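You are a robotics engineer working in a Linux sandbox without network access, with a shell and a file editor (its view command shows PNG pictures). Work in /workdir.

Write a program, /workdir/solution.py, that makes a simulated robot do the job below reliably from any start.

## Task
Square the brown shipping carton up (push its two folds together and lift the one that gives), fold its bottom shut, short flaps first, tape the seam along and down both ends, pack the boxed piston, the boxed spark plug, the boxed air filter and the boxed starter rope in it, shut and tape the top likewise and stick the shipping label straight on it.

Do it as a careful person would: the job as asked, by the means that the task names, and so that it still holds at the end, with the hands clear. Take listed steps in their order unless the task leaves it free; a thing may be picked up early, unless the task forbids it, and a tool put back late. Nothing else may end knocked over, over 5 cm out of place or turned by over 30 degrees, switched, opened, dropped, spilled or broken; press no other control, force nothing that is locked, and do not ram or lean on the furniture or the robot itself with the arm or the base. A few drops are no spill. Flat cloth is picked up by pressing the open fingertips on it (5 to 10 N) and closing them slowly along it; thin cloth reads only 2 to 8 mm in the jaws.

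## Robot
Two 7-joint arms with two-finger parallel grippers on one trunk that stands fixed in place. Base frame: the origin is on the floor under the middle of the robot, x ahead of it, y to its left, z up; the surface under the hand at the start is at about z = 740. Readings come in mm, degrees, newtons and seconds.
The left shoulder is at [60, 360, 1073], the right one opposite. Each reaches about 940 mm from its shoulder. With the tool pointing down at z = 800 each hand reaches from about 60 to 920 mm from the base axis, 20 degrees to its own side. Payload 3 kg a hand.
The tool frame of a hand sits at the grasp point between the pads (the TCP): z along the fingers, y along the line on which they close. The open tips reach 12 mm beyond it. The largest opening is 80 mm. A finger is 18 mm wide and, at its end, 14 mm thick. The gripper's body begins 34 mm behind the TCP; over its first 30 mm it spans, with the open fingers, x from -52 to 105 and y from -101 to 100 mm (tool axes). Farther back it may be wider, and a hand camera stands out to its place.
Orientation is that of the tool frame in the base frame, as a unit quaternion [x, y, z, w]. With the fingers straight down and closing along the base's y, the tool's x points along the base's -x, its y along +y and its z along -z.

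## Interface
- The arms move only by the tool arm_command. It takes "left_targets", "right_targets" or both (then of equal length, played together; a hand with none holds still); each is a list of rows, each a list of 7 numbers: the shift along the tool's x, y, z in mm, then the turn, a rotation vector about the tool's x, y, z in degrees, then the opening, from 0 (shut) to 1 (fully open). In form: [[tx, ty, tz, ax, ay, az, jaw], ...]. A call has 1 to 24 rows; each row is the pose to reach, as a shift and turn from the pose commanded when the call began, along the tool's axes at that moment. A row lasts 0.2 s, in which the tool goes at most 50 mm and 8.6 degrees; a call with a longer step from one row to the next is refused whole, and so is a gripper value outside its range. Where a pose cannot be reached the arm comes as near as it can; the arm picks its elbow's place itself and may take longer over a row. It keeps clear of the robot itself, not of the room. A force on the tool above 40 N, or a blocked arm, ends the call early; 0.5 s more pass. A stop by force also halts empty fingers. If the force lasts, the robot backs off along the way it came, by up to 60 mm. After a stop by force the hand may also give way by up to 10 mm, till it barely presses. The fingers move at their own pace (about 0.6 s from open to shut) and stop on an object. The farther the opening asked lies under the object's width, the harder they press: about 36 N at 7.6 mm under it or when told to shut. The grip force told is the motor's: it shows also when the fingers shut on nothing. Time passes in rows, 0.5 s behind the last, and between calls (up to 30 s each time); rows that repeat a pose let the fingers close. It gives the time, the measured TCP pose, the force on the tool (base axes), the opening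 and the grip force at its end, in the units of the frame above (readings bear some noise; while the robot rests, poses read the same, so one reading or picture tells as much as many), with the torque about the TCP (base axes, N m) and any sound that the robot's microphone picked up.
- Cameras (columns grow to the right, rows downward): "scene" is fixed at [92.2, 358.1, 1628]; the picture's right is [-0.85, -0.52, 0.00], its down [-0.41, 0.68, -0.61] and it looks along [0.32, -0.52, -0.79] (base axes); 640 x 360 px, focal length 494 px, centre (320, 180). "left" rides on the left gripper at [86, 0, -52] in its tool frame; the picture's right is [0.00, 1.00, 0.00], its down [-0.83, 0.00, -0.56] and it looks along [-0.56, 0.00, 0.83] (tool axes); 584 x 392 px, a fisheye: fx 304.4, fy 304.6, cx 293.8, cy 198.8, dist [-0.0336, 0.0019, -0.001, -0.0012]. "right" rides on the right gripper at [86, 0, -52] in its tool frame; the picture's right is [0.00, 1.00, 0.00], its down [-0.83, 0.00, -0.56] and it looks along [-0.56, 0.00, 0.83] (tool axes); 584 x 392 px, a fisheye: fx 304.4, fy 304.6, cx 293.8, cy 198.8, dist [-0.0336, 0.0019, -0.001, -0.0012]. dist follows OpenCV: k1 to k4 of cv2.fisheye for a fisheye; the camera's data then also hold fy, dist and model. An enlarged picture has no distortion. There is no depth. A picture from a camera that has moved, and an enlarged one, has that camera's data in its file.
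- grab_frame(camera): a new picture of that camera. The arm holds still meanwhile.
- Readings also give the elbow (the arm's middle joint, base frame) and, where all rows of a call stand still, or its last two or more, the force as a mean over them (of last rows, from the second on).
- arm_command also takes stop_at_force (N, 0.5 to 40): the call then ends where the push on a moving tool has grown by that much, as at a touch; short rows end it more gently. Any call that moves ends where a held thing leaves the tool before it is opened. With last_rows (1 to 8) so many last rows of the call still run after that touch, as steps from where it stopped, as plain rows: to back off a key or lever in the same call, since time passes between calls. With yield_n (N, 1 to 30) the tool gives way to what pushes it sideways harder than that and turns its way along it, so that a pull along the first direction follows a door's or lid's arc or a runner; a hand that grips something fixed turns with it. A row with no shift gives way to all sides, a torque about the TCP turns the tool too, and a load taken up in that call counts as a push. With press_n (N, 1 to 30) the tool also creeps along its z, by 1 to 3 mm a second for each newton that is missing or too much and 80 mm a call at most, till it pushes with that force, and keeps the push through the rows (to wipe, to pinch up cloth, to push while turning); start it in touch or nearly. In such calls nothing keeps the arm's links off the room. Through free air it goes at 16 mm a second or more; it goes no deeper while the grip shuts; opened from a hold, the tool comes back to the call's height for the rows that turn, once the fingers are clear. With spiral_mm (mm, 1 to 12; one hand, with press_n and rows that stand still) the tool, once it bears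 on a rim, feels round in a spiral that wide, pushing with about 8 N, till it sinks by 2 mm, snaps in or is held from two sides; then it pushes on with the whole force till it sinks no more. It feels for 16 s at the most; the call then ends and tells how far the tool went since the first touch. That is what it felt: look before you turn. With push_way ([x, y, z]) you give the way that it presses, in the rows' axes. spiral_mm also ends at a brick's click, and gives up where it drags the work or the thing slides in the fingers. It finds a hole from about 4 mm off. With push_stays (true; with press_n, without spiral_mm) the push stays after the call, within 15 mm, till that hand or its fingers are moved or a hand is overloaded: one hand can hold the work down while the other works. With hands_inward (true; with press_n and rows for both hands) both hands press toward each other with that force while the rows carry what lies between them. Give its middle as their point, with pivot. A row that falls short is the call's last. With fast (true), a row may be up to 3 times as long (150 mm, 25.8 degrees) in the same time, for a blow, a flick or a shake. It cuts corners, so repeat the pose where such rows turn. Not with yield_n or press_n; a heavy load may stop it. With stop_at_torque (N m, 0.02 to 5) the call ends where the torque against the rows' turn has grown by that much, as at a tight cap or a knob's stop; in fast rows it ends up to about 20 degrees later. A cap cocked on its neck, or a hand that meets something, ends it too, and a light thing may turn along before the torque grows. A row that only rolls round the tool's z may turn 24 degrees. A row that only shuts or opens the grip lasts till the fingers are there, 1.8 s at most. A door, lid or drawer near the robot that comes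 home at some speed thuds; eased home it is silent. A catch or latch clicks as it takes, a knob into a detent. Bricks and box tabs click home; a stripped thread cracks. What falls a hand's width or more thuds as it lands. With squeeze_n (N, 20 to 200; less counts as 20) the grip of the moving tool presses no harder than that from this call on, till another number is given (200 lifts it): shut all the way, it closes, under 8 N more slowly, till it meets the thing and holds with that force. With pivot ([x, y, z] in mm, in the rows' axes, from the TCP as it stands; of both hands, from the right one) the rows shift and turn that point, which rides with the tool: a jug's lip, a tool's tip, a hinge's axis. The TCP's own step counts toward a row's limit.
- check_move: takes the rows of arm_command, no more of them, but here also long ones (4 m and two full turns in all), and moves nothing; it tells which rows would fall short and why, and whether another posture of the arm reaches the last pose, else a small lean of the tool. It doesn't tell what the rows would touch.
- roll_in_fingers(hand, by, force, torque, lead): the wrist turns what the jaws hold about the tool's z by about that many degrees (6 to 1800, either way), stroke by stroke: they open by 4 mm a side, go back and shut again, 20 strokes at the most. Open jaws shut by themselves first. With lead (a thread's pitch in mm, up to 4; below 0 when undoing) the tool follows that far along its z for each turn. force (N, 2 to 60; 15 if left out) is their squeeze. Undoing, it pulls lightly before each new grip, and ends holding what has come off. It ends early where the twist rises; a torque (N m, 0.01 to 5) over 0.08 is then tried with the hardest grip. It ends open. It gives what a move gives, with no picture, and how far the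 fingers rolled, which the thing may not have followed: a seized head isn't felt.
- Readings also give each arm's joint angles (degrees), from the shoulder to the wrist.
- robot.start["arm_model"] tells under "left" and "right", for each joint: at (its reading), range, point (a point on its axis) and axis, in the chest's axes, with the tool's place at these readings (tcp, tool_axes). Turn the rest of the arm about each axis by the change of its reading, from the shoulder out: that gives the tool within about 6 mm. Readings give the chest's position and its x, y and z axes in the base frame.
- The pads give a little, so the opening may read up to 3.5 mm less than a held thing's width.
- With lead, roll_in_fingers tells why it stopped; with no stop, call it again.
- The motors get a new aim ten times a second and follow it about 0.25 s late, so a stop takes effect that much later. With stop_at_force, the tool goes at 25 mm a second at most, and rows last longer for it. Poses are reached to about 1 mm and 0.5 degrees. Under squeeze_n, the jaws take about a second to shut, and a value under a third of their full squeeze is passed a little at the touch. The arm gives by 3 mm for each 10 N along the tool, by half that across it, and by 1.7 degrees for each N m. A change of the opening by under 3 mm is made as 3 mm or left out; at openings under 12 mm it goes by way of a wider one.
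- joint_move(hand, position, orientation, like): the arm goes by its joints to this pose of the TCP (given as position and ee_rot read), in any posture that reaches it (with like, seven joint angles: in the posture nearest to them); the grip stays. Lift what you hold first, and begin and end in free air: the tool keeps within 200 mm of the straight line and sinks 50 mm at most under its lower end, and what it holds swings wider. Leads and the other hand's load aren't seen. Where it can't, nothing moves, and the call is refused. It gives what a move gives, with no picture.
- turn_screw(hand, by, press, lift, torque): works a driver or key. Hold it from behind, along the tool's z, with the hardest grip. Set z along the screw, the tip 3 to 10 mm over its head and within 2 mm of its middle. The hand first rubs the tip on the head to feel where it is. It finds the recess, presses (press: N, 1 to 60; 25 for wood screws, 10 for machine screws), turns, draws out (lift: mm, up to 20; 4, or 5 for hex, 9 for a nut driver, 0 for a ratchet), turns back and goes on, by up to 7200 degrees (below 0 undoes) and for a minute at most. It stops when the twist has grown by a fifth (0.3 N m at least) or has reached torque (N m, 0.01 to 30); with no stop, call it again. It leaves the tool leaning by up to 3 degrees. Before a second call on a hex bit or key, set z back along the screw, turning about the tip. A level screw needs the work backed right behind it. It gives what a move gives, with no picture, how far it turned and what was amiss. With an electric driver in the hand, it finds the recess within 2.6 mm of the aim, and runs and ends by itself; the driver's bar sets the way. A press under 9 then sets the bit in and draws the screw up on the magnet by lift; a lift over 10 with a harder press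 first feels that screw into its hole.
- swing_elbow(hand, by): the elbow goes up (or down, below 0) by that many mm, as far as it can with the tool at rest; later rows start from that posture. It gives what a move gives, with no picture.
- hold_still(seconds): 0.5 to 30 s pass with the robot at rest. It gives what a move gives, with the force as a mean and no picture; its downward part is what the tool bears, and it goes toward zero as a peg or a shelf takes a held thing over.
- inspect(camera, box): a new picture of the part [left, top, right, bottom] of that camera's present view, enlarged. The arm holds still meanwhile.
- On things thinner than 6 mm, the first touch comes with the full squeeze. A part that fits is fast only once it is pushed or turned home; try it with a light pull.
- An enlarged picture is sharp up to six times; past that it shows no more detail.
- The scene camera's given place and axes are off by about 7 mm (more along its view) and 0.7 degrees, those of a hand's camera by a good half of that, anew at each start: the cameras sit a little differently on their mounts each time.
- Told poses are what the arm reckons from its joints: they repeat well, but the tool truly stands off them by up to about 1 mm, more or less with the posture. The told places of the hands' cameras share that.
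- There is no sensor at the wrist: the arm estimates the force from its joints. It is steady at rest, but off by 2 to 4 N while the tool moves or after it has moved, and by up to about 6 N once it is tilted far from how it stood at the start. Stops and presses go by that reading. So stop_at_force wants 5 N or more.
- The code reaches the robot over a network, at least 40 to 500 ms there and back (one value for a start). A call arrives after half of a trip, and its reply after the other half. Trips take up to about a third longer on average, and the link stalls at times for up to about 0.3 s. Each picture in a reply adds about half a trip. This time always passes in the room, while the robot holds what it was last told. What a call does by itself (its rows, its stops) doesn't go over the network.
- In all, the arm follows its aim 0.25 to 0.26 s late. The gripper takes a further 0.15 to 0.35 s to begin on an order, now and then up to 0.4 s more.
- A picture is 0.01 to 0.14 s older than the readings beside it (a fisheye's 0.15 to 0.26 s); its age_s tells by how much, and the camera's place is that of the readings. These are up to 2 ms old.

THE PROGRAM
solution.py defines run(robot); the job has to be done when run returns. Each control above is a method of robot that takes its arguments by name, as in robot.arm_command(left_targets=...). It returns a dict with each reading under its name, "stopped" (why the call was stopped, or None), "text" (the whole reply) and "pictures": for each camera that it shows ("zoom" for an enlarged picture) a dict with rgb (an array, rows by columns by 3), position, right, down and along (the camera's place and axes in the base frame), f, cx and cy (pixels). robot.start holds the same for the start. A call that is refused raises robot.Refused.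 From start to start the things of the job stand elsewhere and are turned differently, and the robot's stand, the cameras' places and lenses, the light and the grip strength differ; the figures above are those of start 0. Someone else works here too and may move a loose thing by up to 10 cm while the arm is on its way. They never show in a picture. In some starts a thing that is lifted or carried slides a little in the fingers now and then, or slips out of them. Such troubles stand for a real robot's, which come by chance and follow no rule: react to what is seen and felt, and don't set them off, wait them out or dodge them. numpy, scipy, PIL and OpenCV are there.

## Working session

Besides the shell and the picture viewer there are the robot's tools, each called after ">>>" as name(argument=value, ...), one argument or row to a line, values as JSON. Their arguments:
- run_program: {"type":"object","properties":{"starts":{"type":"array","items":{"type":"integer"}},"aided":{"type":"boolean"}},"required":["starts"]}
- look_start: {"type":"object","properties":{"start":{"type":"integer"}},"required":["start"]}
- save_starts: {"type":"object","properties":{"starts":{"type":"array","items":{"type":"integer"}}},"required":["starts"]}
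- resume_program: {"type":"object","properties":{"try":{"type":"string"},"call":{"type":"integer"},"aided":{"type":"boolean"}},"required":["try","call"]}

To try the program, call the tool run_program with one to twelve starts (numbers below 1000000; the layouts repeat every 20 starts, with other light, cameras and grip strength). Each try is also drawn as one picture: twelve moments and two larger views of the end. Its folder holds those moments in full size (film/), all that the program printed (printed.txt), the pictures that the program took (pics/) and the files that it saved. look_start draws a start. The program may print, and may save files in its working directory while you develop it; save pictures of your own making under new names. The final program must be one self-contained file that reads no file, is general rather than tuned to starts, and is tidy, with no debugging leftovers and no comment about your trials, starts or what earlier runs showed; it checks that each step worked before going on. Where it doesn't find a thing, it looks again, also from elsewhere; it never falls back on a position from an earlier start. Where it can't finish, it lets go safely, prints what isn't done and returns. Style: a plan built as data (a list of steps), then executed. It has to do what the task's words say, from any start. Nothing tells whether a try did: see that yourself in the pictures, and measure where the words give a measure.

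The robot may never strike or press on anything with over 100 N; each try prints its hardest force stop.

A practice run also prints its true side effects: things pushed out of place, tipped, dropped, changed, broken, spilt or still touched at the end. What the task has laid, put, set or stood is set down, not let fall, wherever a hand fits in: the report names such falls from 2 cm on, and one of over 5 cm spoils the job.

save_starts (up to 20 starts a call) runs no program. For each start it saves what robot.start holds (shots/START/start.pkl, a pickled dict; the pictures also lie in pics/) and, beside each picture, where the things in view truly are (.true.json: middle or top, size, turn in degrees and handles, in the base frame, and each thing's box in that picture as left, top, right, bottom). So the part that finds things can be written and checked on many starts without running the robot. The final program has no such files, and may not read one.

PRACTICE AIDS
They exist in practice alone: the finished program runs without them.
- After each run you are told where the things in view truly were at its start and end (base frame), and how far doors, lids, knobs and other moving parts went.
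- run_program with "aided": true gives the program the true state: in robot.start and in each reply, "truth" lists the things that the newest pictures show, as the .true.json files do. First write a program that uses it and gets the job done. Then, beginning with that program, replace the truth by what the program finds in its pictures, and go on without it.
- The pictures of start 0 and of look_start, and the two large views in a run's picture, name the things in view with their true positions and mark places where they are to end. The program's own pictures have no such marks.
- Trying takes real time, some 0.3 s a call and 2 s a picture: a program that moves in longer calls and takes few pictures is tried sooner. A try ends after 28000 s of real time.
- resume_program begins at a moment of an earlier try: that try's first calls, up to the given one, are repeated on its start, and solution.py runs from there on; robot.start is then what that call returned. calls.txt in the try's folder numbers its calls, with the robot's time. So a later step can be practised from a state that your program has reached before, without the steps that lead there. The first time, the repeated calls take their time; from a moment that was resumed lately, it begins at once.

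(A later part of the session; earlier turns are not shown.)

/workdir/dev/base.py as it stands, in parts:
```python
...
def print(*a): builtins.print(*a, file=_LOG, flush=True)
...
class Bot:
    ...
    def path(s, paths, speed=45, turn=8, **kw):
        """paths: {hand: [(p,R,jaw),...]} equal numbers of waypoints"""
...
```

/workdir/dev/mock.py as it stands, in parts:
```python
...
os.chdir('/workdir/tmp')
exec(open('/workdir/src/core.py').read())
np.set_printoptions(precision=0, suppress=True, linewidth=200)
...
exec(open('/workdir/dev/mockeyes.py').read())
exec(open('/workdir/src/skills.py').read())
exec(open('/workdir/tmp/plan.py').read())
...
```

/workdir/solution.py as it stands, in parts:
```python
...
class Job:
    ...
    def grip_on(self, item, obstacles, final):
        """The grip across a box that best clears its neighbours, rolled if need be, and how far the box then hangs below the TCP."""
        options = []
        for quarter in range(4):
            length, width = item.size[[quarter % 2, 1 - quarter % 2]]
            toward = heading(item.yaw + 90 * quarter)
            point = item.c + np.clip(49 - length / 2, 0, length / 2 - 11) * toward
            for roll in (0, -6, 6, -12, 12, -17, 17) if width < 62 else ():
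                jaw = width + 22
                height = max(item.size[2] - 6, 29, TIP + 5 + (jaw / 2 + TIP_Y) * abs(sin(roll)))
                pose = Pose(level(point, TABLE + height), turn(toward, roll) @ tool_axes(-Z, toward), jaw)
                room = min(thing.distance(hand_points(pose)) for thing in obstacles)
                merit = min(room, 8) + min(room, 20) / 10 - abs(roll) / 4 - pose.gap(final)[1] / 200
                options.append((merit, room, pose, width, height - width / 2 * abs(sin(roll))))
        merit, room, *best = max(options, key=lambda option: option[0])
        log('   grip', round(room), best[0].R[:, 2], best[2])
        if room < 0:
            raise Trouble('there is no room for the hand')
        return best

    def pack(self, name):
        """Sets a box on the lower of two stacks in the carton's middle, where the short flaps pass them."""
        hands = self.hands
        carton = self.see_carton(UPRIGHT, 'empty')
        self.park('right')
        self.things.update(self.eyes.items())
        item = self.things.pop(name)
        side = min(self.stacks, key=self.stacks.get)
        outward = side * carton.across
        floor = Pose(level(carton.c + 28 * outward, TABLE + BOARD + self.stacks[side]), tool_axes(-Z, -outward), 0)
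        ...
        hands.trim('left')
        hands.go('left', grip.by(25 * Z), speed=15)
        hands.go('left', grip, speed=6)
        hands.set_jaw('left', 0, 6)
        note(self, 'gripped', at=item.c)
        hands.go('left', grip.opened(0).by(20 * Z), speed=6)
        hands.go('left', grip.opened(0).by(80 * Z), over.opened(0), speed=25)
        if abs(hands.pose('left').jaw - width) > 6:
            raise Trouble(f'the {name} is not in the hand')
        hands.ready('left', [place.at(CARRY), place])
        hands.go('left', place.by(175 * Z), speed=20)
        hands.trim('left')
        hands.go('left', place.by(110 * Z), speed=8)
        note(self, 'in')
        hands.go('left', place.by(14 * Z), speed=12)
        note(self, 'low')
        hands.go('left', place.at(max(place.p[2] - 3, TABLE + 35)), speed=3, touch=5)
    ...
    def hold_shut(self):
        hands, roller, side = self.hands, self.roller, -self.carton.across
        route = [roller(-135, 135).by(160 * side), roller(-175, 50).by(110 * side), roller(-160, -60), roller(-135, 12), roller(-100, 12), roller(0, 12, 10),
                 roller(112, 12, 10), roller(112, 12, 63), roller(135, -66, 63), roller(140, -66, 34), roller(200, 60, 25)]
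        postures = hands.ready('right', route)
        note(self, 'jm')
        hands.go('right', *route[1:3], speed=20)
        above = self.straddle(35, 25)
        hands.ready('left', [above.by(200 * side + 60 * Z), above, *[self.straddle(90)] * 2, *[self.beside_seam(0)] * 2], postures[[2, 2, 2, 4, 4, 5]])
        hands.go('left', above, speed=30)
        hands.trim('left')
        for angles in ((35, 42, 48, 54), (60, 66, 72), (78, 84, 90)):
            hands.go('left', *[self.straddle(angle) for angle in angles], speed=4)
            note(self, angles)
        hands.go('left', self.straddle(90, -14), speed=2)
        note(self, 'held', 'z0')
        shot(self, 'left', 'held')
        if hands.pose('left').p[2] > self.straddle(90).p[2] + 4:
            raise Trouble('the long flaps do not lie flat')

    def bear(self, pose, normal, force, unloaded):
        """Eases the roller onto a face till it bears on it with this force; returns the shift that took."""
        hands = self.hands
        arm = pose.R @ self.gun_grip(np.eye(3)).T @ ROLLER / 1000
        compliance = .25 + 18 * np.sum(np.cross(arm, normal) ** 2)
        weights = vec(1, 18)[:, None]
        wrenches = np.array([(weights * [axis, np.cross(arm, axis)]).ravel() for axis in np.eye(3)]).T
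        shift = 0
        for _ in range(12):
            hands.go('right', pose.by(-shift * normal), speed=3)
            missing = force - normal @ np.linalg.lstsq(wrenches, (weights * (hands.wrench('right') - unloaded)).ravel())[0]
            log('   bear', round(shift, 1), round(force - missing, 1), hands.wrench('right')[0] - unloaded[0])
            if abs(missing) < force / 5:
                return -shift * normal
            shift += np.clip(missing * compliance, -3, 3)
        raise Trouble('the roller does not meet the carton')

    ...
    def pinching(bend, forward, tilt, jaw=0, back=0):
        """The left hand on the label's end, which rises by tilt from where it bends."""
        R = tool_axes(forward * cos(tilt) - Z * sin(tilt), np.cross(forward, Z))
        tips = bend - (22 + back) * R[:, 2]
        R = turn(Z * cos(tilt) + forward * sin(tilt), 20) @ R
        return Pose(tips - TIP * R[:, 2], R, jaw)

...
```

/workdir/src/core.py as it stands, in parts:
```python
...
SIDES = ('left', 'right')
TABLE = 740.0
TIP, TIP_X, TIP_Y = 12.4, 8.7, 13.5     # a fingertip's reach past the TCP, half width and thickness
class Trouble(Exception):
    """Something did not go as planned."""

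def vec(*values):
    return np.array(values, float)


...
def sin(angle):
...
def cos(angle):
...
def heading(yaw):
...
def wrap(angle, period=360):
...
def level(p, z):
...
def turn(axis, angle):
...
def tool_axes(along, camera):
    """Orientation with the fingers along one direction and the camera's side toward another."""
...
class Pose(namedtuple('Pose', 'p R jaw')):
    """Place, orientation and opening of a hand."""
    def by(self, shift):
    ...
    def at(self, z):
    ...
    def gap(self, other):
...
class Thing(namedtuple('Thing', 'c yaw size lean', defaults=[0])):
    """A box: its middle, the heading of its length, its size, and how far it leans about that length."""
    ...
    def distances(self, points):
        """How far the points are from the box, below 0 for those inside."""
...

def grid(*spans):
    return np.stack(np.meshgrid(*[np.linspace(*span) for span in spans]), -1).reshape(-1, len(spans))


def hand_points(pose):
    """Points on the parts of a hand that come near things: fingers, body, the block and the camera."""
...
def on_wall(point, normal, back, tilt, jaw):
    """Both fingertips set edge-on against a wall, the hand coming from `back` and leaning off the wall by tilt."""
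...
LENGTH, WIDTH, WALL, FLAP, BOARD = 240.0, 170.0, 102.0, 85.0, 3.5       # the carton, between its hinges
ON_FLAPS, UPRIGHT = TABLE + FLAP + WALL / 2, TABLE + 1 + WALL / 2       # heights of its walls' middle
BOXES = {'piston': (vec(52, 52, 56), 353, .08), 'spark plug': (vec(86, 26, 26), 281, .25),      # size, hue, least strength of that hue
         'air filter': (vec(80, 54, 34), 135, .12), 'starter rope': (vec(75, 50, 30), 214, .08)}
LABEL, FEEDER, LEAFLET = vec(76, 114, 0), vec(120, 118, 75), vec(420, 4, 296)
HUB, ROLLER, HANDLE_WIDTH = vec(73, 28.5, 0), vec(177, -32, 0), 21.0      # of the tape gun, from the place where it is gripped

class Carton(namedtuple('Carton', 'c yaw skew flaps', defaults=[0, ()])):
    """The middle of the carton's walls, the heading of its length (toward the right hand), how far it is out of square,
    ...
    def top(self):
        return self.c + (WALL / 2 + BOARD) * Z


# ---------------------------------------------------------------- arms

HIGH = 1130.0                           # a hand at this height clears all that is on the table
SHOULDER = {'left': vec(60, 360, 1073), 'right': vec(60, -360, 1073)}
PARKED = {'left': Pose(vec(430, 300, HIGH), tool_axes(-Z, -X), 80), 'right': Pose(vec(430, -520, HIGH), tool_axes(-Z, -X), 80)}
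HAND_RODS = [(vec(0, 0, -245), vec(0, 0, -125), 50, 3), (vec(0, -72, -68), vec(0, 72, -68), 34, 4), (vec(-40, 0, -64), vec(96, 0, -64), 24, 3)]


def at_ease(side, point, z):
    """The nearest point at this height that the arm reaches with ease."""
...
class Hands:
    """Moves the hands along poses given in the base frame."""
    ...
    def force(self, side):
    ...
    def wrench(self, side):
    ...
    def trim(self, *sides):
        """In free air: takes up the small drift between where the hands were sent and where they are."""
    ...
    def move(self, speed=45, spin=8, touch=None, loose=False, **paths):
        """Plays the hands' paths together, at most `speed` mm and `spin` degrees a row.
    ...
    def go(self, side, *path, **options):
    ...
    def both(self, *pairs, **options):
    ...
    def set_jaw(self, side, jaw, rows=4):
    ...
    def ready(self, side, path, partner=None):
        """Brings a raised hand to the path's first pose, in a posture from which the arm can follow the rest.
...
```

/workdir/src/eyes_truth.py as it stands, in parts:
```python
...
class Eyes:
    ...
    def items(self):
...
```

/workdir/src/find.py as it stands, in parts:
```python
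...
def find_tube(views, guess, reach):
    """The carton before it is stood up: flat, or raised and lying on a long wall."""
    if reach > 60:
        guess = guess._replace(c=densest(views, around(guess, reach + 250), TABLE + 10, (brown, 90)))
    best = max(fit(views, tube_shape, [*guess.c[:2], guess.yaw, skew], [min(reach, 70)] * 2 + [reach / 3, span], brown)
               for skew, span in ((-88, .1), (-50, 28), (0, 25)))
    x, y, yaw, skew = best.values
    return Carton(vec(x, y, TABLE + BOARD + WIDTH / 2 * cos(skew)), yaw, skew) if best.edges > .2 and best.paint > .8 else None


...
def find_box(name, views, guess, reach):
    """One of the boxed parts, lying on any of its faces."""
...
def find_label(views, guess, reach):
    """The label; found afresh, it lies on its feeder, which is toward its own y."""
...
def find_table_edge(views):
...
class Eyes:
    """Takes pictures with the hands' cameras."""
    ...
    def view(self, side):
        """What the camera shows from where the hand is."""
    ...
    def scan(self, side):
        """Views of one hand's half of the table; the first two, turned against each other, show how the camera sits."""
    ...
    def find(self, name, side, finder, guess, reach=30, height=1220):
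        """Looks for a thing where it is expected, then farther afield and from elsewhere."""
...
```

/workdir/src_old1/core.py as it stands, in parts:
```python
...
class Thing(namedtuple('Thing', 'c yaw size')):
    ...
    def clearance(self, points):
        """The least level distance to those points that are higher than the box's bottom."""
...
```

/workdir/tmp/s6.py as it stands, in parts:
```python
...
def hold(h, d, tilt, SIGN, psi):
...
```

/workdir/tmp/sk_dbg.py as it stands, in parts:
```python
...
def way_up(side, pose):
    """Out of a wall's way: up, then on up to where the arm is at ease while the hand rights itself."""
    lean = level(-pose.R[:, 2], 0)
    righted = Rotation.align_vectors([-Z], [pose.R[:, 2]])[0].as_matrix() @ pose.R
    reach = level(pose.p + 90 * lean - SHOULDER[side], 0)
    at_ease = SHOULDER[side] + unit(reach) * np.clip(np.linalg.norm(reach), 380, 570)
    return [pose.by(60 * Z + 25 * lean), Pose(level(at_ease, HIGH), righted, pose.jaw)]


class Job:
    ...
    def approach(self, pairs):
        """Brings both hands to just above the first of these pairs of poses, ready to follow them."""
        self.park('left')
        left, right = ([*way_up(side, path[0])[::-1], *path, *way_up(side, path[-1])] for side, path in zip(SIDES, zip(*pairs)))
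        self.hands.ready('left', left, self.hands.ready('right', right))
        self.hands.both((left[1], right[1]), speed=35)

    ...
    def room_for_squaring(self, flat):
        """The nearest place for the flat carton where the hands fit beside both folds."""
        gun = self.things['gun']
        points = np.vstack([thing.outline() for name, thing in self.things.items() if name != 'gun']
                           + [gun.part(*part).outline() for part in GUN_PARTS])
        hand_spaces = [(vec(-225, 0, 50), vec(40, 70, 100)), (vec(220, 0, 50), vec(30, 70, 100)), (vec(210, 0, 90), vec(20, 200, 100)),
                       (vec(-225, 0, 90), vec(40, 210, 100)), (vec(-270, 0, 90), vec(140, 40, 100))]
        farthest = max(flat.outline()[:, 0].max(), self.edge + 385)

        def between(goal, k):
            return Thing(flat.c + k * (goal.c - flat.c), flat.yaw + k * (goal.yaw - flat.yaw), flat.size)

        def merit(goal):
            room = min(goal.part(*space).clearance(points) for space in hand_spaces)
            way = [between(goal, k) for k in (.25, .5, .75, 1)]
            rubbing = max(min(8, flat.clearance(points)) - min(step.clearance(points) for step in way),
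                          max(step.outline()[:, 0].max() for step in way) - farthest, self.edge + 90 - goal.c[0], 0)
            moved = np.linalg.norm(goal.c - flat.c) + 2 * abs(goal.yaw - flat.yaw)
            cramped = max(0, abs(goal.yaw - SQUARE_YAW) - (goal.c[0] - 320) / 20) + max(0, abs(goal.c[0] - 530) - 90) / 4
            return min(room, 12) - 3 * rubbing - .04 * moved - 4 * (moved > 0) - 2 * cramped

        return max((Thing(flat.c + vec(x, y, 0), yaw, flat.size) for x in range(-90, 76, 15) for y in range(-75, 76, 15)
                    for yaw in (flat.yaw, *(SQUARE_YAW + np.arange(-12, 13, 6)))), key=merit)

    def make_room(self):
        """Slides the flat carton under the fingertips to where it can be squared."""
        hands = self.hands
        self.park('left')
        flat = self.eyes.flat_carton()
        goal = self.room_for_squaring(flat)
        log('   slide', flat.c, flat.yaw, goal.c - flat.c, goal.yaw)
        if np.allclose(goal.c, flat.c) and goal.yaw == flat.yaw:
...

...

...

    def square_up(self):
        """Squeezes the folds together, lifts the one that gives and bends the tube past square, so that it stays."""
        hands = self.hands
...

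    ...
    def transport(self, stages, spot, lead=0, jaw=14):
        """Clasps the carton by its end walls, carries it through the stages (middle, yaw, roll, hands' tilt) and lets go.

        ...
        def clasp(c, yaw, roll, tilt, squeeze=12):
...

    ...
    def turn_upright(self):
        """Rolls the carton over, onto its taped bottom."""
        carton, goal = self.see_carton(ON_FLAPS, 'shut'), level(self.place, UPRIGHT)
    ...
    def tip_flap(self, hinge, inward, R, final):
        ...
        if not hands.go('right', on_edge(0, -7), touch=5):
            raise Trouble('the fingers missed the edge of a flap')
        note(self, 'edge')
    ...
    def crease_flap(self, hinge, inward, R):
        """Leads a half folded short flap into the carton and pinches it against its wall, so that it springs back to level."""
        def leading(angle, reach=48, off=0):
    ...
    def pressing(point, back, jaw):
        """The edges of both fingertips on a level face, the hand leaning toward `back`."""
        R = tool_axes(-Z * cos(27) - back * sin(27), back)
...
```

```bash
cd /workdir && sed -i 's/((-88, .1), (-50, 28), (0, 25))/((-88, .1), (-45, 23), (0, 22))/' src/find.py && cat > src/skills.py <<'EOF'
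# ---------------------------------------------------------------- poses of the hands

CARRY = 1030.0                          # a box carried at this height clears the standing flaps
SQUARE_YAW = 266.0                      # the flat carton's heading at which both arms squeeze best
LEG = 48.0                              # how far the tape runs down an end wall
LABEL_OFFSET = -43.0                    # from the seam to the label's middle
GUN_GRIP = tool_axes(vec(sin(22), 0, -cos(22)), X)
GUN_RODS = [(vec(-105, 0, 0), vec(0, 0, 0), 16, 4), (vec(40, 5, 0), vec(170, -25, 0), 26, 5), (vec(48, 48, 0), vec(95, 48, 0), 28, 2)]
PARTS = {'tape gun': [(vec(-52, 0, 0), vec(130, 22, 28)), (vec(103, 19, 0), vec(174, 126, 52))],
         'label': [(vec(0, 0, 0), LABEL), (vec(0, 26, -FEEDER[2] / 2), FEEDER)]}
RISING = [(2, 0, 3, 22, 12, 0), (7, 0, 3, 22, 12, 0), (12, 0, 3, 18, 12, 0), (20, 8, 3, 12, 14, 0), (30, 20, 3, 10, 18, 0),
          (45, 48, 3, 8, 24, 0), (60, 85, 14, 6, 30, 0), (75, 120, 28, 4, 38, 0), (84, 135, 34, 2, 44, 3), (90, 135, 34, 0, 46, 6)]


def way_up(side, pose):
    """Out of a wall's way: up, then on up to where the arm is at ease while the hand rights itself."""
    lean = level(-pose.R[:, 2], 0)
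    righted = Rotation.align_vectors([-Z], [pose.R[:, 2]])[0].as_matrix() @ pose.R
    return [pose.by(60 * Z + 25 * lean), Pose(at_ease(side, pose.p + 90 * lean, HIGH), righted, pose.jaw)]


def on_folds(fold, along, angle, slide, left_tilt, squeeze, right_tilt, press):
    """The hands on the two folds of the lying tube, opened to this angle and slid along from where its low fold was."""
    low, inset = fold + slide * along, squeeze / 2 - BOARD * sin(angle)
    left = on_wall(low + inset * along + (2 * TIP_X * sin(left_tilt) - .5) * Z, -along, Z, left_tilt, 36)
    high = low + (LENGTH - inset + WIDTH * cos(angle)) * along + (WIDTH * sin(angle) + BOARD - press) * Z
    right = on_wall(high, along, Z, -right_tilt, 36)
    return left, right.by(8.4 * right.R[:, 2])


class Clasp(namedtuple('Clasp', 'back up lead jaw')):
    """Both hands on the end walls: the fingers lie `back` and `up` from the walls' middle, and the hands are rolled by `lead`."""

    def poses(self, c, yaw, roll, tilt, squeeze=12):
        along = heading(yaw)
        middle = c + turn(along, -roll) @ (self.back * heading(yaw + 90) + self.up * Z)
        return [on_wall(middle + k * (LENGTH / 2 + BOARD - squeeze / 2) * along, k * along, turn(along, -roll - self.lead) @ Z, tilt, self.jaw)
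                for k in (-1, 1)]


STANDING_UP, TURNING_OVER = Clasp(-28, 35, 10, 14), Clasp(0, -22, 0, 36)


class Flap(namedtuple('Flap', 'hinge inward R')):
    """A point of a flap's hinge, the way it folds, and how the hand is turned that works on it."""

    @classmethod
    def of(cls, carton, index):
        k, R = (1, -1, -1, 1)[index], tool_axes(-Z, -carton.across)
        if index > 1:
            return cls(carton.c + k * WIDTH / 2 * carton.across + WALL / 2 * Z, -k * carton.across, R)
        hinge = carton.c + k * LENGTH / 2 * carton.along + 27 * heading(carton.yaw + 90 + carton.skew) + (WALL / 2 - 4) * Z
        return cls(hinge, -k * carton.along, R)

    def point(self, angle, reach, off):
        return self.hinge + reach * (Z * cos(angle) + self.inward * sin(angle)) + off * (Z * sin(angle) - self.inward * cos(angle))

    def on_edge(self, angle, lift=0):
        edge = self.point(angle, FLAP, BOARD / 2) + BOARD / 2 * sin(angle) * Z
        return Pose(edge - 7 * self.inward * sin(angle) ** 8 + (TIP + lift) * Z, self.R, 0)

    def leading(self, angle, reach=48, off=0):
        return Pose(self.point(angle, reach, BOARD + off) - self.inward * (28 + TIP_Y * np.clip((95 - angle) / 10, 0, 1)) + TIP * Z, self.R, 56)

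    def pinched(self, jaw):
        return Pose(self.hinge + self.inward * (jaw / 2 - BOARD) + (TIP - 41) * Z, self.R, jaw)


def rolling(carton, along, height, lean=0):
    """The right hand's pose for the roller's axis that far along the seam and over it; lean tips the handle ahead."""
    nose, trail = -(Z * cos(lean) + carton.along * sin(lean)), Z * sin(lean) - carton.along * cos(lean)
    axes = np.column_stack([nose, trail, np.cross(nose, trail)])
    return Pose(carton.top + along * carton.along + height * Z - axes @ ROLLER, axes @ GUN_GRIP, 0)


def pressing(point, back, jaw):
    """The edges of both fingertips on a level face, the hand leaning toward `back`."""
    R = tool_axes(-Z * cos(25) - back * sin(25), back)
    return Pose(point - R @ vec(TIP_X, 0, TIP), R, jaw)


def straddling(carton, angle, lift=0, reach=74):
    """One finger on each long flap, near its edge, where the flaps stand at this angle."""
    apart = WIDTH / 2 - reach * sin(angle - 6) + BOARD * cos(angle)
    height = reach * cos(angle) + BOARD * (sin(angle) - 1) + lift
    point = carton.top + 75 * carton.along - 3 * cos(angle) * carton.across + height * Z
    return pressing(point, heading(carton.yaw - 148), min(80, 2 * apart / cos(32)))


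def beside_seam(carton, lift):
    return pressing(carton.top + 15 * carton.along - 64 * carton.across + lift * Z, -carton.across, 30)


def pinching(bend, forward, tilt, jaw=0, back=0):
    """The left hand on the label's end, which rises by tilt from where it bends."""
    R = tool_axes(forward * cos(tilt) - Z * sin(tilt), np.cross(forward, Z))
    tips = bend - (22 + back) * R[:, 2]
    R = turn(Z * cos(tilt) + forward * sin(tilt), 20) @ R
    return Pose(tips - TIP * R[:, 2], R, jaw)


def best_grip(box, obstacles, final):
    """The grip across a box that best clears its neighbours, rolled if need be, and how far the box then hangs below the TCP."""
    options = []
    for quarter in range(4):
        length, width = box.size[[quarter % 2, 1 - quarter % 2]]
        toward = heading(box.yaw + 90 * quarter)
        point = box.c + np.clip(49 - length / 2, 0, length / 2 - 11) * toward
        for roll in (0, -6, 6, -12, 12, -17, 17) if width < 62 else ():
            jaw = width + 22
            height = max(box.size[2] - 6, 29, TIP + 5 + (jaw / 2 + TIP_Y) * abs(sin(roll)))
            pose = Pose(level(point, TABLE + height), turn(toward, roll) @ tool_axes(-Z, toward), jaw)
            room = clearance(obstacles, hand_points(pose))
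            merit = min(room, 8) + min(room, 20) / 10 - abs(roll) / 4 - pose.gap(final)[1] / 200
            options.append((merit, room, pose, width, height - width / 2 * abs(sin(roll))))
    _, room, *best = max(options, key=lambda option: option[0])
    require(room > 0, 'there is no room for the hand')
    return best


# ---------------------------------------------------------------- the job

class Job:
    """The steps of the job and their checks; each raises Trouble if it finds something amiss."""

    def __init__(self, robot):
        self.hands = Hands(robot)
        self.eyes = Eyes(robot, self.hands)
        self.edge = self.carton = self.berth = None
        self.things = {}                # what lies on the table, by name
        self.rests = {}                 # for a hand that holds something: the pose in which it took it
        self.stacks = {-1: 0, 1: 0}     # heights of the near and the far stack in the carton
        self.sight = (None, None)       # the finder and the hands' state of the last look at the carton

    # ------------------------------------------------------------ small moves and looks

    def lift(self, side):
        self.hands.go(side, self.hands.aim[side].at(max(HIGH, self.hands.aim[side].p[2])), speed=35, loose=side not in self.rests)

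    def park(self, side):
        if max(self.hands.aim[side].gap(PARKED[side])) > 5:
            self.hands.ready(side, [PARKED[side]])

    def approach(self, pairs):
        """Brings both hands to just above the first of these pairs of poses, ready to follow them."""
        self.park('left')
        left, right = ([*way_up(side, path[0])[::-1], *path, *way_up(side, path[-1])] for side, path in zip(SIDES, zip(*pairs)))
        self.hands.ready('left', left, self.hands.ready('right', right))
        self.hands.both((left[1], right[1]), speed=35)

    def withdraw(self, *sides):
        self.hands.move(speed=30, loose=True, **{side: way_up(side, self.hands.aim[side]) for side in sides})

    def close_in(self, side, grip, name, finder):
        """Hovers over a grip, looks at the thing once more, and returns the grip as it follows the thing."""
        self.hands.go(side, grip.by(70 * Z), speed=35)
        self.hands.trim(side)
        thing = self.things[name]
        seen = finder([self.eyes.view(side)], thing, 20)
        require(seen, f'the {name} is no longer where it was')
        self.things[name], swing = seen, turn(Z, seen.yaw - thing.yaw)
        return Pose(seen.c + swing @ (grip.p - thing.c), swing @ grip.R, grip.jaw)

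    def put_back(self, side):
        """Sets what the hand holds down where it took it."""
        hands, rest = self.hands, self.rests[side]
        hands.ready(side, [rest.opened(0).at(max(HIGH, hands.aim[side].p[2])), rest.opened(0)])
        hands.go(side, rest.opened(0).by(35 * Z), speed=25)
        hands.go(side, rest.opened(0).by(-3 * Z), touch=6)
        hands.set_jaw(side, rest.jaw)
        self.release(side)
        hands.shift(side, 40 * Z, speed=12, loose=True)
        self.lift(side)

    def release(self, side):
        self.rests.pop(side, None)
        self.hands.arms[side].load = []

    def let_go(self):
        """Backs both hands out of whatever they were at, and puts back what they hold."""
        hands = self.hands
        for side in SIDES[::-1]:
            try:
                pose = hands.aim[side]
                if side in self.rests and hands.pose(side).jaw < 10:
                    self.release(side)
                if pose.p[2] < HIGH - 5:
                    outward = self.carton.outward(pose.p)
                    jaw = pose.jaw if side in self.rests else min(80, pose.jaw + 20)
                    hands.go(side, *[pose.opened(jaw)] * 3, pose.opened(jaw).by(20 * outward + 10 * Z), speed=8, loose=True)
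                    hands.go(side, hands.aim[side].at(max(1000, pose.p[2] + 30)), speed=15, loose=True)
                    self.withdraw(side)
            except Trouble as trouble:
                print(f'The {side} hand is hindered: {trouble}.')
        for side in list(self.rests):
            try:
                self.put_back(side)
            except Trouble as trouble:
                print(f'The {side} hand cannot put down what it holds: {trouble}.')

    def see_carton(self, finder, z=TABLE):
        if self.sight[0] is not finder or self.sight[1] is not self.hands.reply:
            self.park('left')
            self.carton = self.eyes.find('carton', 'right', finder, self.carton._replace(c=level(self.carton.c, z)), height=1300)
            self.sight = (finder, self.hands.reply)
        return self.carton

    def see(self, name, side, finder):
        self.park(SIDES[side == 'left'])
        self.things[name] = self.eyes.find(name, side, finder, self.things[name])
        return self.things[name]

    def clutter(self, but=None):
        return [part for name, thing in self.things.items() if name != but
                for part in ([thing.part(*part) for part in PARTS[name]] if name in PARTS else [thing])]

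    # ------------------------------------------------------------ surveying

    def survey(self):
        """Finds the table's edge and everything on the table."""
        eyes = self.eyes
        right, left = eyes.scan('right'), eyes.scan('left')
        edge = self.edge = find_table_edge([right[2], left[2]])
        self.carton = find_tube(right[2:3], Carton(vec(edge + 170, -180, TABLE), 280), 240) \
            or eyes.find('carton', 'right', find_tube, Carton(vec(edge + 170, -180, TABLE), 280), 240)
        searches = [('leaflet', 'right', right[:3], find_leaflet, Thing(vec(edge + 510, -220, TABLE + 133), 270, LEAFLET, -27), 240),
                    ('tape gun', 'right', right[3:], find_gun, Thing(vec(edge + 180, -500, TABLE + 29), 0, np.zeros(3)), 150),
                    ('label', 'left', left[2:], find_label, Thing(vec(edge + 330, 170, TABLE + FEEDER[2]), 270, LABEL), 300)]
        searches += [(name, 'left', left[::2], partial(find_box, name), Thing(vec(edge + 230, 170, TABLE), 0, size), 300)
                     for name, (size, *_) in BOXES.items()]
        for name, side, views, finder, guess, reach in searches:
            self.park(SIDES[side == 'left'])
            self.things[name] = finder(views, guess, reach) or eyes.find(name, side, finder, guess, reach)
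        for arm in self.hands.arms.values():
            arm.obstacles = [self.things['leaflet']]

    def choose_berth(self):
        """Where the carton is worked on: within easy reach, and with room for the hands at both its ends."""
        spare, clutter = (self.edge - 230) / 2, self.clutter()
        easiest = Carton(vec(max(448 + spare, self.edge + 135), -200, UPRIGHT), 249 - .16 * spare)

        def merit(place):
            hands = [hand_points(pose) for pose in TURNING_OVER.poses(place.c, place.yaw, 180, 118, -36)]
            room = min(clearance(clutter, np.vstack(hands)), clearance(clutter, place.box.points()) - 20)
            return min(room, 15) - np.linalg.norm(place.c - easiest.c) / 10

        self.berth = max((easiest._replace(c=easiest.c + vec(x, y, 0)) for x in (-15, 0, 15, 30) for y in range(-45, 91, 15)), key=merit)

    # ------------------------------------------------------------ squaring

    def room_for_squaring(self, flat):
        """The nearest place for the flat carton where the hands fit beside both folds."""
        points = np.vstack([thing.points() for thing in self.clutter()])
        points = points[points[:, 2] < TABLE + 140]
        hand_spaces = [(vec(-225, 0, 50), vec(40, 70, 100)), (vec(220, 0, 50), vec(30, 70, 100)), (vec(210, 0, 90), vec(20, 200, 100)),
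                       (vec(-225, 0, 90), vec(40, 210, 100)), (vec(-270, 0, 90), vec(140, 40, 100))]
        untouched = min(10, flat.distances(points).min())

        def merit(goal):
            room = min(goal.part(*space).distances(points).min() for space in hand_spaces)
            way = [Thing(flat.c + k * (goal.c - flat.c), flat.yaw + k * (goal.yaw - flat.yaw), flat.size) for k in (.25, .5, .75, 1)]
            rubbing = max(untouched - min(step.distances(points).min() for step in way), self.edge + 90 - goal.c[0], 0)
            moved = np.linalg.norm(goal.c - flat.c) + 2 * abs(goal.yaw - flat.yaw)
            cramped = max(0, abs(goal.yaw - SQUARE_YAW) - (goal.c[0] - 320) / 20) + max(0, abs(goal.c[0] - 530) - 90) / 4
            return min(room, 12) - 3 * rubbing - .04 * moved - 4 * (moved > 0) - 2 * cramped

        return max((Thing(flat.c + vec(x, y, 0), yaw, flat.size) for x in range(-90, 76, 15) for y in range(-75, 76, 15)
                    for yaw in (flat.yaw, *(SQUARE_YAW + np.arange(-12, 13, 6)))), key=merit)

    def make_room(self):
        """Slides the flat carton under the fingertips to where it can be squared."""
        hands, tube = self.hands, self.see_carton(find_tube)
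        flat = Thing(level(tube.c, TABLE + 5), tube.yaw, vec(LENGTH + WIDTH, WALL + 2 * FLAP, 10))
        goal = self.room_for_squaring(flat)
        if tube.skew > -80 or np.allclose([*goal.c, goal.yaw], [*flat.c, flat.yaw]):
            return

        def pair(k, height):
            c, along = flat.c + k * (goal.c - flat.c), heading(flat.yaw + k * (goal.yaw - flat.yaw))
            return [Pose(level(c + off * along, TABLE + height + TIP), tool_axes(-Z, np.sign(off) * along), 36) for off in (-95, 135)]

        self.approach([pair(k, 10) for k in (0, .5, 1)])
        hands.both(pair(0, 40), speed=20)
        hands.both(pair(0, 16), speed=8)
        hands.both(pair(0, 5), speed=2)
        self.carton = tube._replace(c=goal.c, yaw=goal.yaw)
        hands.both(*[pair(k, 5) for k in np.linspace(.2, 1, 5)], speed=6, spin=2)
        hands.both(pair(1, 20), speed=5)
        self.withdraw(*SIDES)

    def square_up(self):
        """Squeezes the folds together, lifts the one that gives and bends the tube past square, so that it stays."""
        self.make_room()
        hands, tube = self.hands, self.see_carton(find_tube)
        along, angle = tube.along, min(90 + tube.skew, 80)
        stages = [[np.interp(angle, *np.array(RISING).T[[0, i]]) for i in range(6)]] + [stage for stage in RISING if stage[0] > angle + 1]
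        pair = partial(on_folds, level(tube.c - ((LENGTH + WIDTH * cos(angle)) / 2 + stages[0][1]) * along, TABLE + BOARD), along)
        wide, rising = pair(*stages[0][:3], -20, *stages[0][4:]), [pair(*stage) for stage in stages]

        def leaning(*angles, press=0):
            return [pair(angle, 135, 0, 0, 46, press)[1] for angle in angles]

        self.approach([wide, *rising])
        hands.both([pose.by(30 * Z) for pose in wide], speed=15)
        hands.both([pose.by(12 * Z) for pose in wide], speed=6)
        hands.both(wide, speed=4)
        hands.both(rising[0], speed=3)
        hands.both(rising[1], speed=2)
        self.carton = tube._replace(c=tube.c + 45 * along)
        hands.both(*rising[2:], speed=5, spin=2)
        hands.shift('left', -20 * along + 20 * Z, speed=5)
        hands.go('left', hands.aim['left'].by(-50 * along + 80 * Z), way_up('left', hands.aim['left'].by(-150 * along))[1], speed=30)
        hands.go('right', *leaning(100, 110, 120, 128, press=6), speed=6)
        hands.go('right', *leaning(138, press=6), touch=10)
        hands.go('right', *leaning(125, 112, 100), speed=8)
        hands.shift('right', 25 * along + 35 * Z, speed=6)
        hands.shift('right', 40 * along + 30 * Z, speed=15)
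        self.withdraw('right')

    def check_square(self):
        require(abs(self.see_carton(find_tube).skew) < 20, 'the carton does not stay square')

    # ------------------------------------------------------------ carrying the carton

    def transport(self, clasp, stages):
        """Clasps the carton by its end walls, carries it through the stages (middle, yaw, roll, hands' tilt) and lets go."""
        hands = self.hands
        pairs = [clasp.poses(*stage) for stage in stages]
        wide, free = clasp.poses(*stages[0], -36), clasp.poses(*stages[-1], -36)
        self.approach([wide, *pairs, free])
        hands.both(wide, speed=15)
        unloaded = hands.force('left') - hands.force('right')
        hands.both(pairs[0], speed=4)
        require((unloaded - hands.force('left') + hands.force('right')) @ heading(stages[0][1]) > 10, 'the carton is not between the hands')
        hands.both(*pairs[1:-1], speed=14, spin=5)
        self.carton = Carton(*stages[-1][:2])
        hands.both(pairs[-1], speed=4)
        hands.both(free, speed=6)
        self.withdraw(*SIDES)

    def stand_up(self):
        """Stands the tube on its top flaps at the berth."""
        self.choose_berth()
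        tube, goal, yaw = self.see_carton(find_tube), level(self.berth.c, ON_FLAPS), self.berth.yaw
        self.transport(STANDING_UP, [(tube.c + lift * Z, tube.yaw, 0, 45) for lift in (0, 70)] + [
            (goal + lift * Z, yaw, roll, tilt) for lift, roll, tilt in ((55, 25, 55), (55, 60, 70), (35, 90, 82), (10, 90, 82), (-1, 90, 82))])

    def turn_upright(self):
        """Rolls the carton over, onto its taped bottom."""
        self.choose_berth()
        carton, goal, yaw = self.see_carton(find_shut_carton, ON_FLAPS), self.berth.c, self.berth.yaw
        self.transport(TURNING_OVER, [(carton.c + lift * Z, carton.yaw, 0, 47) for lift in (0, 40)]
                       + [(level(goal, ON_FLAPS + 55), yaw, roll, 55 + roll / 3) for roll in range(0, 181, 30)]
                       + [(goal + lift * Z, yaw, 180, 118) for lift in (10, -1)])

    def check_standing(self, z):
        self.see_carton(find_carton, z)

    # ------------------------------------------------------------ flaps

    def tip_flap(self, flap, angle, final):
        """Sets the shut fingertips on the edge of a flap that stands at this angle, and leads it inward along its arc."""
        hands, on_edge = self.hands, flap.on_edge
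        hands.ready('right', [on_edge(angle).at(HIGH), on_edge(angle), on_edge(final)])
        hands.go('right', on_edge(angle, 25), speed=35)
        hands.trim('right')
        hands.go('right', on_edge(angle, 5), speed=8)
        require(hands.go('right', on_edge(angle, -7), touch=5) or angle > 10, 'the fingers missed the edge of a flap')
        felt = np.clip(hands.aim['right'].p[2] - on_edge(angle).p[2], -3, 3)
        hands.go('right', *[on_edge(at, felt + lift) for at, lift in ((0, -4), (5, -5), (10, -5), (20, -3.5), (30, -1)) if at >= angle], speed=5)
        hands.go('right', *[on_edge(at) for at in np.linspace(40, final, 5)], speed=8)
        hands.go('right', *[on_edge(at, 5) for at in (70, 55, 40)], on_edge(40, 45), speed=18)

    def crease_flap(self, flap):
        """Leads a half folded short flap into the carton and pinches it against its wall, so that it springs back to level."""
        hands, first, opened = self.hands, flap.leading(35, off=8), flap.pinched(56).by(-4 * flap.inward)
        hands.go('right', first.at(hands.aim['right'].p[2]), first, speed=20)
        hands.go('right', *[flap.leading(angle) for angle in (45, 60, 75, 85, 95, 110, 125)], flap.leading(138, 50), speed=7, loose=True)
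        hands.go('right', *[flap.pinched(jaw) for jaw in (40, 40, 30, 30, 23, 23, 23)], speed=6, loose=True)
        hands.go('right', *[opened] * 3, opened.by(45 * Z), speed=12, loose=True)
        hands.shift('right', 110 * Z, speed=30)

    def fold(self, z, index):
        carton = self.see_carton(find_carton, z)
        flap, angle = Flap.of(carton, index), (*carton.flaps, 0)[index]
        self.carton = carton._replace(flaps=(*carton.flaps[:index], 60))
        if angle < 30:
            self.tip_flap(flap, angle, 80 if index < 2 else 91)
        else:
            self.hands.ready('right', [flap.leading(35).at(HIGH), flap.leading(35), flap.pinched(40)])
        if index < 2:
            self.crease_flap(flap)
        self.lift('right')

    def check_folded(self, z, index):
        angle = (*self.see_carton(find_carton, z).flaps, 0)[index]
        require(angle > (70 if index < 2 else 30), f'the flap stands at {angle:.0f} degrees')

    # ------------------------------------------------------------ packing

    def pack(self, name):
        """Sets a box on the lower of two stacks in the carton's middle, where the short flaps pass them."""
        hands, carton = self.hands, self.see_carton(find_carton, UPRIGHT)
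        box = self.see(name, 'left', partial(find_box, name))
        for other in BOXES.keys() & self.things.keys() - {name}:
            self.things[other] = find_box(other, [self.eyes.views['left']], self.things[other], 20) or self.things[other]
        side = min(self.stacks, key=self.stacks.get)
        floor = Pose(level(carton.c + 28 * side * carton.across, TABLE + BOARD + self.stacks[side]), tool_axes(-Z, -side * carton.across), 0)
        grip, width, hang = best_grip(box, [*self.clutter(but=name), carton.box], floor)
        place = floor.by(hang * Z)
        hands.ready('left', [grip._replace(R=tool_axes(-Z, grip.R[:, 0])).at(HIGH), grip, grip.at(CARRY)])
        grip = self.close_in('left', grip, name, partial(find_box, name))
        hands.go('left', grip.by(30 * Z), speed=15)
        require(not hands.go('left', grip, touch=8), f'something is in the way to the {name}')
        hands.set_jaw('left', 0, 6)
        self.rests['left'] = grip
        hands.shift('left', 20 * Z, speed=6)
        require(abs(hands.pose('left').jaw - width) < 6, f'the {name} is not in the hand')
        hands.go('left', grip.opened(0).by(80 * Z), Pose(level(grip.p, CARRY), tool_axes(-Z, grip.R[:, 0]), 0), speed=25)
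        hands.ready('left', [place.at(CARRY), place])
        hands.go('left', place.by(175 * Z), speed=20)
        hands.trim('left')
        hands.go('left', place.by(110 * Z), speed=8)
        hands.go('left', place.by(35 * Z), speed=12)
        hands.go('left', place.at(max(place.p[2] - 3, TABLE + 35)), touch=6)
        require(abs(hands.pose('left').jaw - width) < 6, f'the {name} is no longer in the hand')
        hands.set_jaw('left', width + 18)
        self.release('left')
        self.stacks[side] += box.size[2]
        del self.things[name]
        hands.shift('left', 30 * Z, speed=8)
        hands.go('left', hands.aim['left'].at(CARRY), speed=20)
        self.lift('left')

    def check_packed(self, name):
        self.see_carton(find_carton, UPRIGHT)
        require(name not in self.things, f'the {name} is not in the carton')

    # ------------------------------------------------------------ taping

    def take_gun(self):
        hands, gun = self.hands, self.see('tape gun', 'right', find_gun)
        grip = Pose(gun.c, gun.axes @ GUN_GRIP, 46)
        hands.ready('right', [grip.at(HIGH), grip])
        grip = self.close_in('right', grip, 'tape gun', find_gun)
        hands.go('right', grip.by(30 * Z), speed=15)
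        require(not hands.go('right', grip, touch=8), 'something is in the way to the tape gun')
        hands.set_jaw('right', 0, 6)
        self.rests['right'] = grip
        require(abs(hands.pose('right').jaw - HANDLE_WIDTH) < 5, 'the tape gun is not in the hand')
        hands.arms['right'].load = [(a @ GUN_GRIP, b @ GUN_GRIP, radius, n) for a, b, radius, n in GUN_RODS]
        hands.shift('right', 60 * Z, speed=10)
        hands.go('right', hands.aim['right'].at(HIGH + 80), speed=25)

    def hold_shut(self, carton):
        """Brings the gun to the seam's first end and presses the long flaps down with the left hand."""
        hands, roller, near = self.hands, partial(rolling, carton), -carton.across
        route = [roller(-135, 135).by(160 * near), roller(-175, 50).by(110 * near), roller(-160, -60), roller(-135, 12), roller(-100, 12),
                 roller(0, 12, 10), roller(112, 12, 10), roller(112, 12, 63), roller(135, -66, 63), roller(140, -66, 34), roller(200, 60, 25)]
        postures = hands.ready('right', route)
        hands.go('right', *route[1:3], speed=20)
        above, shut, aside = straddling(carton, 35, 25), straddling(carton, 90), beside_seam(carton, 0)
        hands.ready('left', [above.by(200 * near + 60 * Z), above, shut, shut, aside, aside], postures[[2, 2, 2, 4, 4, 5]])
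        hands.go('left', above, speed=30)
        hands.trim('left')
        hands.go('left', *[straddling(carton, angle) for angle in (35, *range(42, 91, 6))], speed=4)
        hands.go('left', shut.by(-14 * Z), speed=2)
        require(hands.pose('left').p[2] < shut.p[2] + 4, 'the long flaps do not lie flat')

    def bear(self, pose, normal, force, unloaded):
        """Eases the roller onto a face till it bears on it with this force; returns the shift that took."""
        hands, arm = self.hands, pose.R @ GUN_GRIP.T @ ROLLER / 1000
        compliance, weights = .25 + 18 * np.sum(np.cross(arm, normal) ** 2), vec(1, 18)[:, None]
        wrenches = np.array([(weights * [axis, np.cross(arm, axis)]).ravel() for axis in np.eye(3)]).T
        shift = 0
        for _ in range(12):
            hands.go('right', pose.by(-shift * normal), speed=3)
            missing = force - normal @ np.linalg.lstsq(wrenches, (weights * (hands.wrench('right') - unloaded)).ravel())[0]
            if abs(missing) < force / 5:
                return -shift * normal
            shift += np.clip(missing * compliance, -3, 3)
        raise Trouble('the roller does not meet the carton')

    def roll_tape(self, carton):
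        """Rolls the tape up the first end, along the seam and down the other end, and cuts it."""
        hands, roller, along = self.hands, partial(rolling, carton), carton.along
        hands.go('right', roller(-150, -LEG), speed=10)
        hands.trim('right')
        unloaded = hands.wrench('right')
        off = self.bear(roller(-142, -LEG), -along, 3.5, unloaded)
        hands.go('right', *[roller(*at).by(off) for at in ((-138, -LEG), (-134, -LEG), (-134, -LEG), (-134, -4), (-132, 2), (-131, 7))], speed=4)
        hands.go('right', roller(-116, 9), speed=4)
        off = self.bear(roller(-100, 9), Z, 9, unloaded)
        hands.go('left', straddling(carton, 90, 25), beside_seam(carton, 25), beside_seam(carton, 6), speed=15, spin=6)
        hands.go('left', beside_seam(carton, -14), speed=2)
        hands.go('right', roller(-40, 9, 10).by(off), roller(112, 9, 10).by(off), speed=8)
        hands.go('right', *[roller(112, 9 - lean / 40, lean).by(off) for lean in (25, 40, 52, 63)], speed=8, spin=2.5)
        hands.go('right', *[roller(*at, 63).by(off) for at in ((124, 7), (134, 5), (143, -1), (147, -19), (143, -19))], speed=4)
        hands.trim('right')
        unloaded = hands.wrench('right')
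        off = self.bear(roller(139, -19, 63), along, 6, unloaded)
        off += self.bear(roller(139, -34, 63).by(off), along, 6, unloaded)
        hands.go('right', roller(139, -LEG, 63).by(off), speed=4)
        hands.heard.clear()
        for lean in (50, 44, 41, 38, 35, 32):
            hands.go('right', roller(128 + max(12, 26 * cos(lean) - 11 * sin(lean)), -LEG, lean).by(off), speed=3, spin=2)
            if any('snap' in sound for sound in hands.heard):
                break
        hands.go('right', roller(165, -LEG, lean), speed=5)
        hands.go('right', roller(200, 60, 25), speed=15)

    def tape(self, z):
        carton = self.see_carton(find_carton, z)
        self.take_gun()
        self.hold_shut(carton)
        self.roll_tape(carton)
        self.withdraw('left')
        self.park('left')
        self.put_back('right')

    def check_taped(self, z):
        self.see_carton(find_shut_carton, z)

    # ------------------------------------------------------------ label

    def lay_label(self):
        """Peels the label off its feeder and lays it on the near long flap, far end first."""
        hands, carton = self.hands, self.see_carton(find_shut_carton, UPRIGHT)
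        label = self.see('label', 'left', find_label)
        forward = heading(label.yaw + 90)
        pinch = pinching(label.c - 19 * forward, forward, 35, 56)
        before, off = pinch.by(-50 * forward), pinch.opened(0).by(200 * Z - 30 * forward)
        hands.ready('left', [before.by(200 * Z), before, pinch, off])
        hands.go('left', before, speed=25)
        hands.trim('left')
        hands.go('left', pinch, speed=8)
        hands.set_jaw('left', 0, 6)
        hands.go('left', pinch.opened(0).by(35 * Z - 15 * forward), speed=4, loose=True)
        hands.go('left', off, speed=20, loose=True)
        far_end = carton.top + LABEL_OFFSET * carton.across + LABEL[1] / 2 * carton.along

        def laying(slope, tilt, lift=0, jaw=0, back=0):
            return pinching(far_end + LABEL[1] * 2 / 3 * (Z * sin(slope) - carton.along * cos(slope)) + lift * Z, carton.along, tilt, jaw, back)

        hands.ready('left', [laying(47, 35, 90), laying(47, 35), laying(0, 58), laying(0, 58, 120)])
        hands.go('left', laying(47, 35, 10), speed=10, loose=True)
        hands.trim('left')
        hands.go('left', laying(47, 35, -1), laying(35, 41), laying(25, 47), laying(12, 54), laying(0, 58, 2.5), speed=4, loose=True)
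        hands.set_jaw('left', 16)
        hands.go('left', laying(0, 58, 2.5, 16, 30), speed=3, loose=True)
        hands.go('left', laying(0, 58, 120, 16, 30), speed=20)
        self.withdraw('left')

    def label_on_carton(self):
        carton = self.see_carton(find_shut_carton, UPRIGHT)
        label = find_label([self.eyes.views['right']], Thing(carton.top + LABEL_OFFSET * carton.across, carton.yaw + 90, LABEL), 35)
        require(label, 'the label is not on the carton')
        return label

    def press_label(self):
        hands, label = self.hands, self.label_on_carton()
        spots = [Pose(label.c + off * label.axes[:, 1] + TIP * Z, tool_axes(-Z, self.carton.along), 24) for off in (-38, 0, 38)]
        hands.ready('right', [spots[0].at(HIGH), *spots])
        for spot in spots:
            hands.go('right', spot.by(12 * Z), speed=30)
            require(hands.go('right', spot.by(-12 * Z), touch=10), 'the fingers do not meet the label')
            hands.go('right', *[hands.aim['right']] * 3, spot.by(12 * Z), speed=8)
        self.lift('right')

    def check_label(self):
        slant = wrap(self.label_on_carton().yaw - self.carton.yaw - 90)
        require(abs(slant) < 6, f'the label is {abs(slant):.0f} degrees askew')

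    def clear_hands(self):
        for side in SIDES:
            self.park(side)

    def check_clear(self):
        require(all(self.hands.pose(side).p[2] > HIGH - 20 for side in SIDES), 'a hand is not clear')

EOF
cat > src/plan.py <<'EOF'

# ---------------------------------------------------------------- the plan

Step = namedtuple('Step', 'name action check')
ATTEMPTS = 3


def shutting(end, z):
    flaps = ('first short', 'second short', 'first long', 'second long')
    return [Step(f'fold the {flap} {end} flap', partial(Job.fold, z=z, index=index), partial(Job.check_folded, z=z, index=index))
            for index, flap in enumerate(flaps)] + [Step(f'tape the {end}', partial(Job.tape, z=z), partial(Job.check_taped, z=z))]


PLAN = [
    Step('find the things', Job.survey, Job.check_found),
    Step('square the carton up', Job.square_up, Job.check_square),
    Step('stand the carton bottom up', Job.stand_up, partial(Job.check_standing, z=ON_FLAPS)),
    *shutting('bottom', ON_FLAPS),
    Step('turn the carton upright', Job.turn_upright, partial(Job.check_standing, z=UPRIGHT)),
    *[Step(f'pack the {name}', partial(Job.pack, name=name), partial(Job.check_packed, name=name)) for name in BOXES],
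    *shutting('top', UPRIGHT),
    Step('lay the label on', Job.lay_label, Job.label_on_carton),
    Step('press the label down', Job.press_label, Job.check_label),
    Step('clear the hands', Job.clear_hands, Job.check_clear),
]


def succeeds(job, name, deed):
    try:
        deed(job)
    except (Trouble, job.hands.robot.Refused) as trouble:
        print(f'Trying to {name}: {trouble}.')
        job.let_go()
        return False
    return True


def carry_out(job, step):
    """Tries the step till its check passes."""
    for _ in range(ATTEMPTS):
        succeeds(job, step.name, step.action)
        if succeeds(job, step.name, step.check):
            return True
    return False


def run(robot):
    job = Job(robot)
    for done, step in enumerate(PLAN):
        if not carry_out(job, step):
            print('Not done: ' + '; '.join(step.name for step in PLAN[done:]) + '.')
            return
    print('The carton is packed, taped and labelled.')
EOF
python3 - <<'EOF'
s=open('/workdir/src/core.py').read()
s=s.replace('''def vec(*values):''','''def require(condition, complaint):
    if not condition:
        raise Trouble(complaint)


def vec(*values):''')
s=s.replace('''def grid(*spans):''','''def clearance(things, points):
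    return min(thing.distances(points).min() for thing in things)


def grid(*spans):''')
s=s.replace('''        return self.c + (WALL / 2 + BOARD) * Z
''','''        return self.c + (WALL / 2 + BOARD) * Z

    @property
    def box(self):
        """The room that it takes with its flaps standing."""
        return Thing(level(self.c, TABLE + (WALL + FLAP) / 2), self.yaw, vec(LENGTH + 2 * BOARD, WIDTH + 2 * BOARD, WALL + FLAP))

    def outward(self, point):
        """The way off the end wall for a point beyond it, else nothing."""
        along = (point - self.c) @ self.along
        return self.along * np.sign(along) * (abs(along) > LENGTH / 2)
''')
open('/workdir/src/core.py','w').write(s)
s=open('/workdir/src/skills.py').read()
s=s.replace('''    def choose_berth(self):''','''    def check_found(self):
        require(self.carton and self.things.keys() >= {*BOXES, *PARTS}, 'not all things are found')

    def choose_berth(self):''')
open('/workdir/src/skills.py','w').write(s)
EOF
```

```text
(no output)
```

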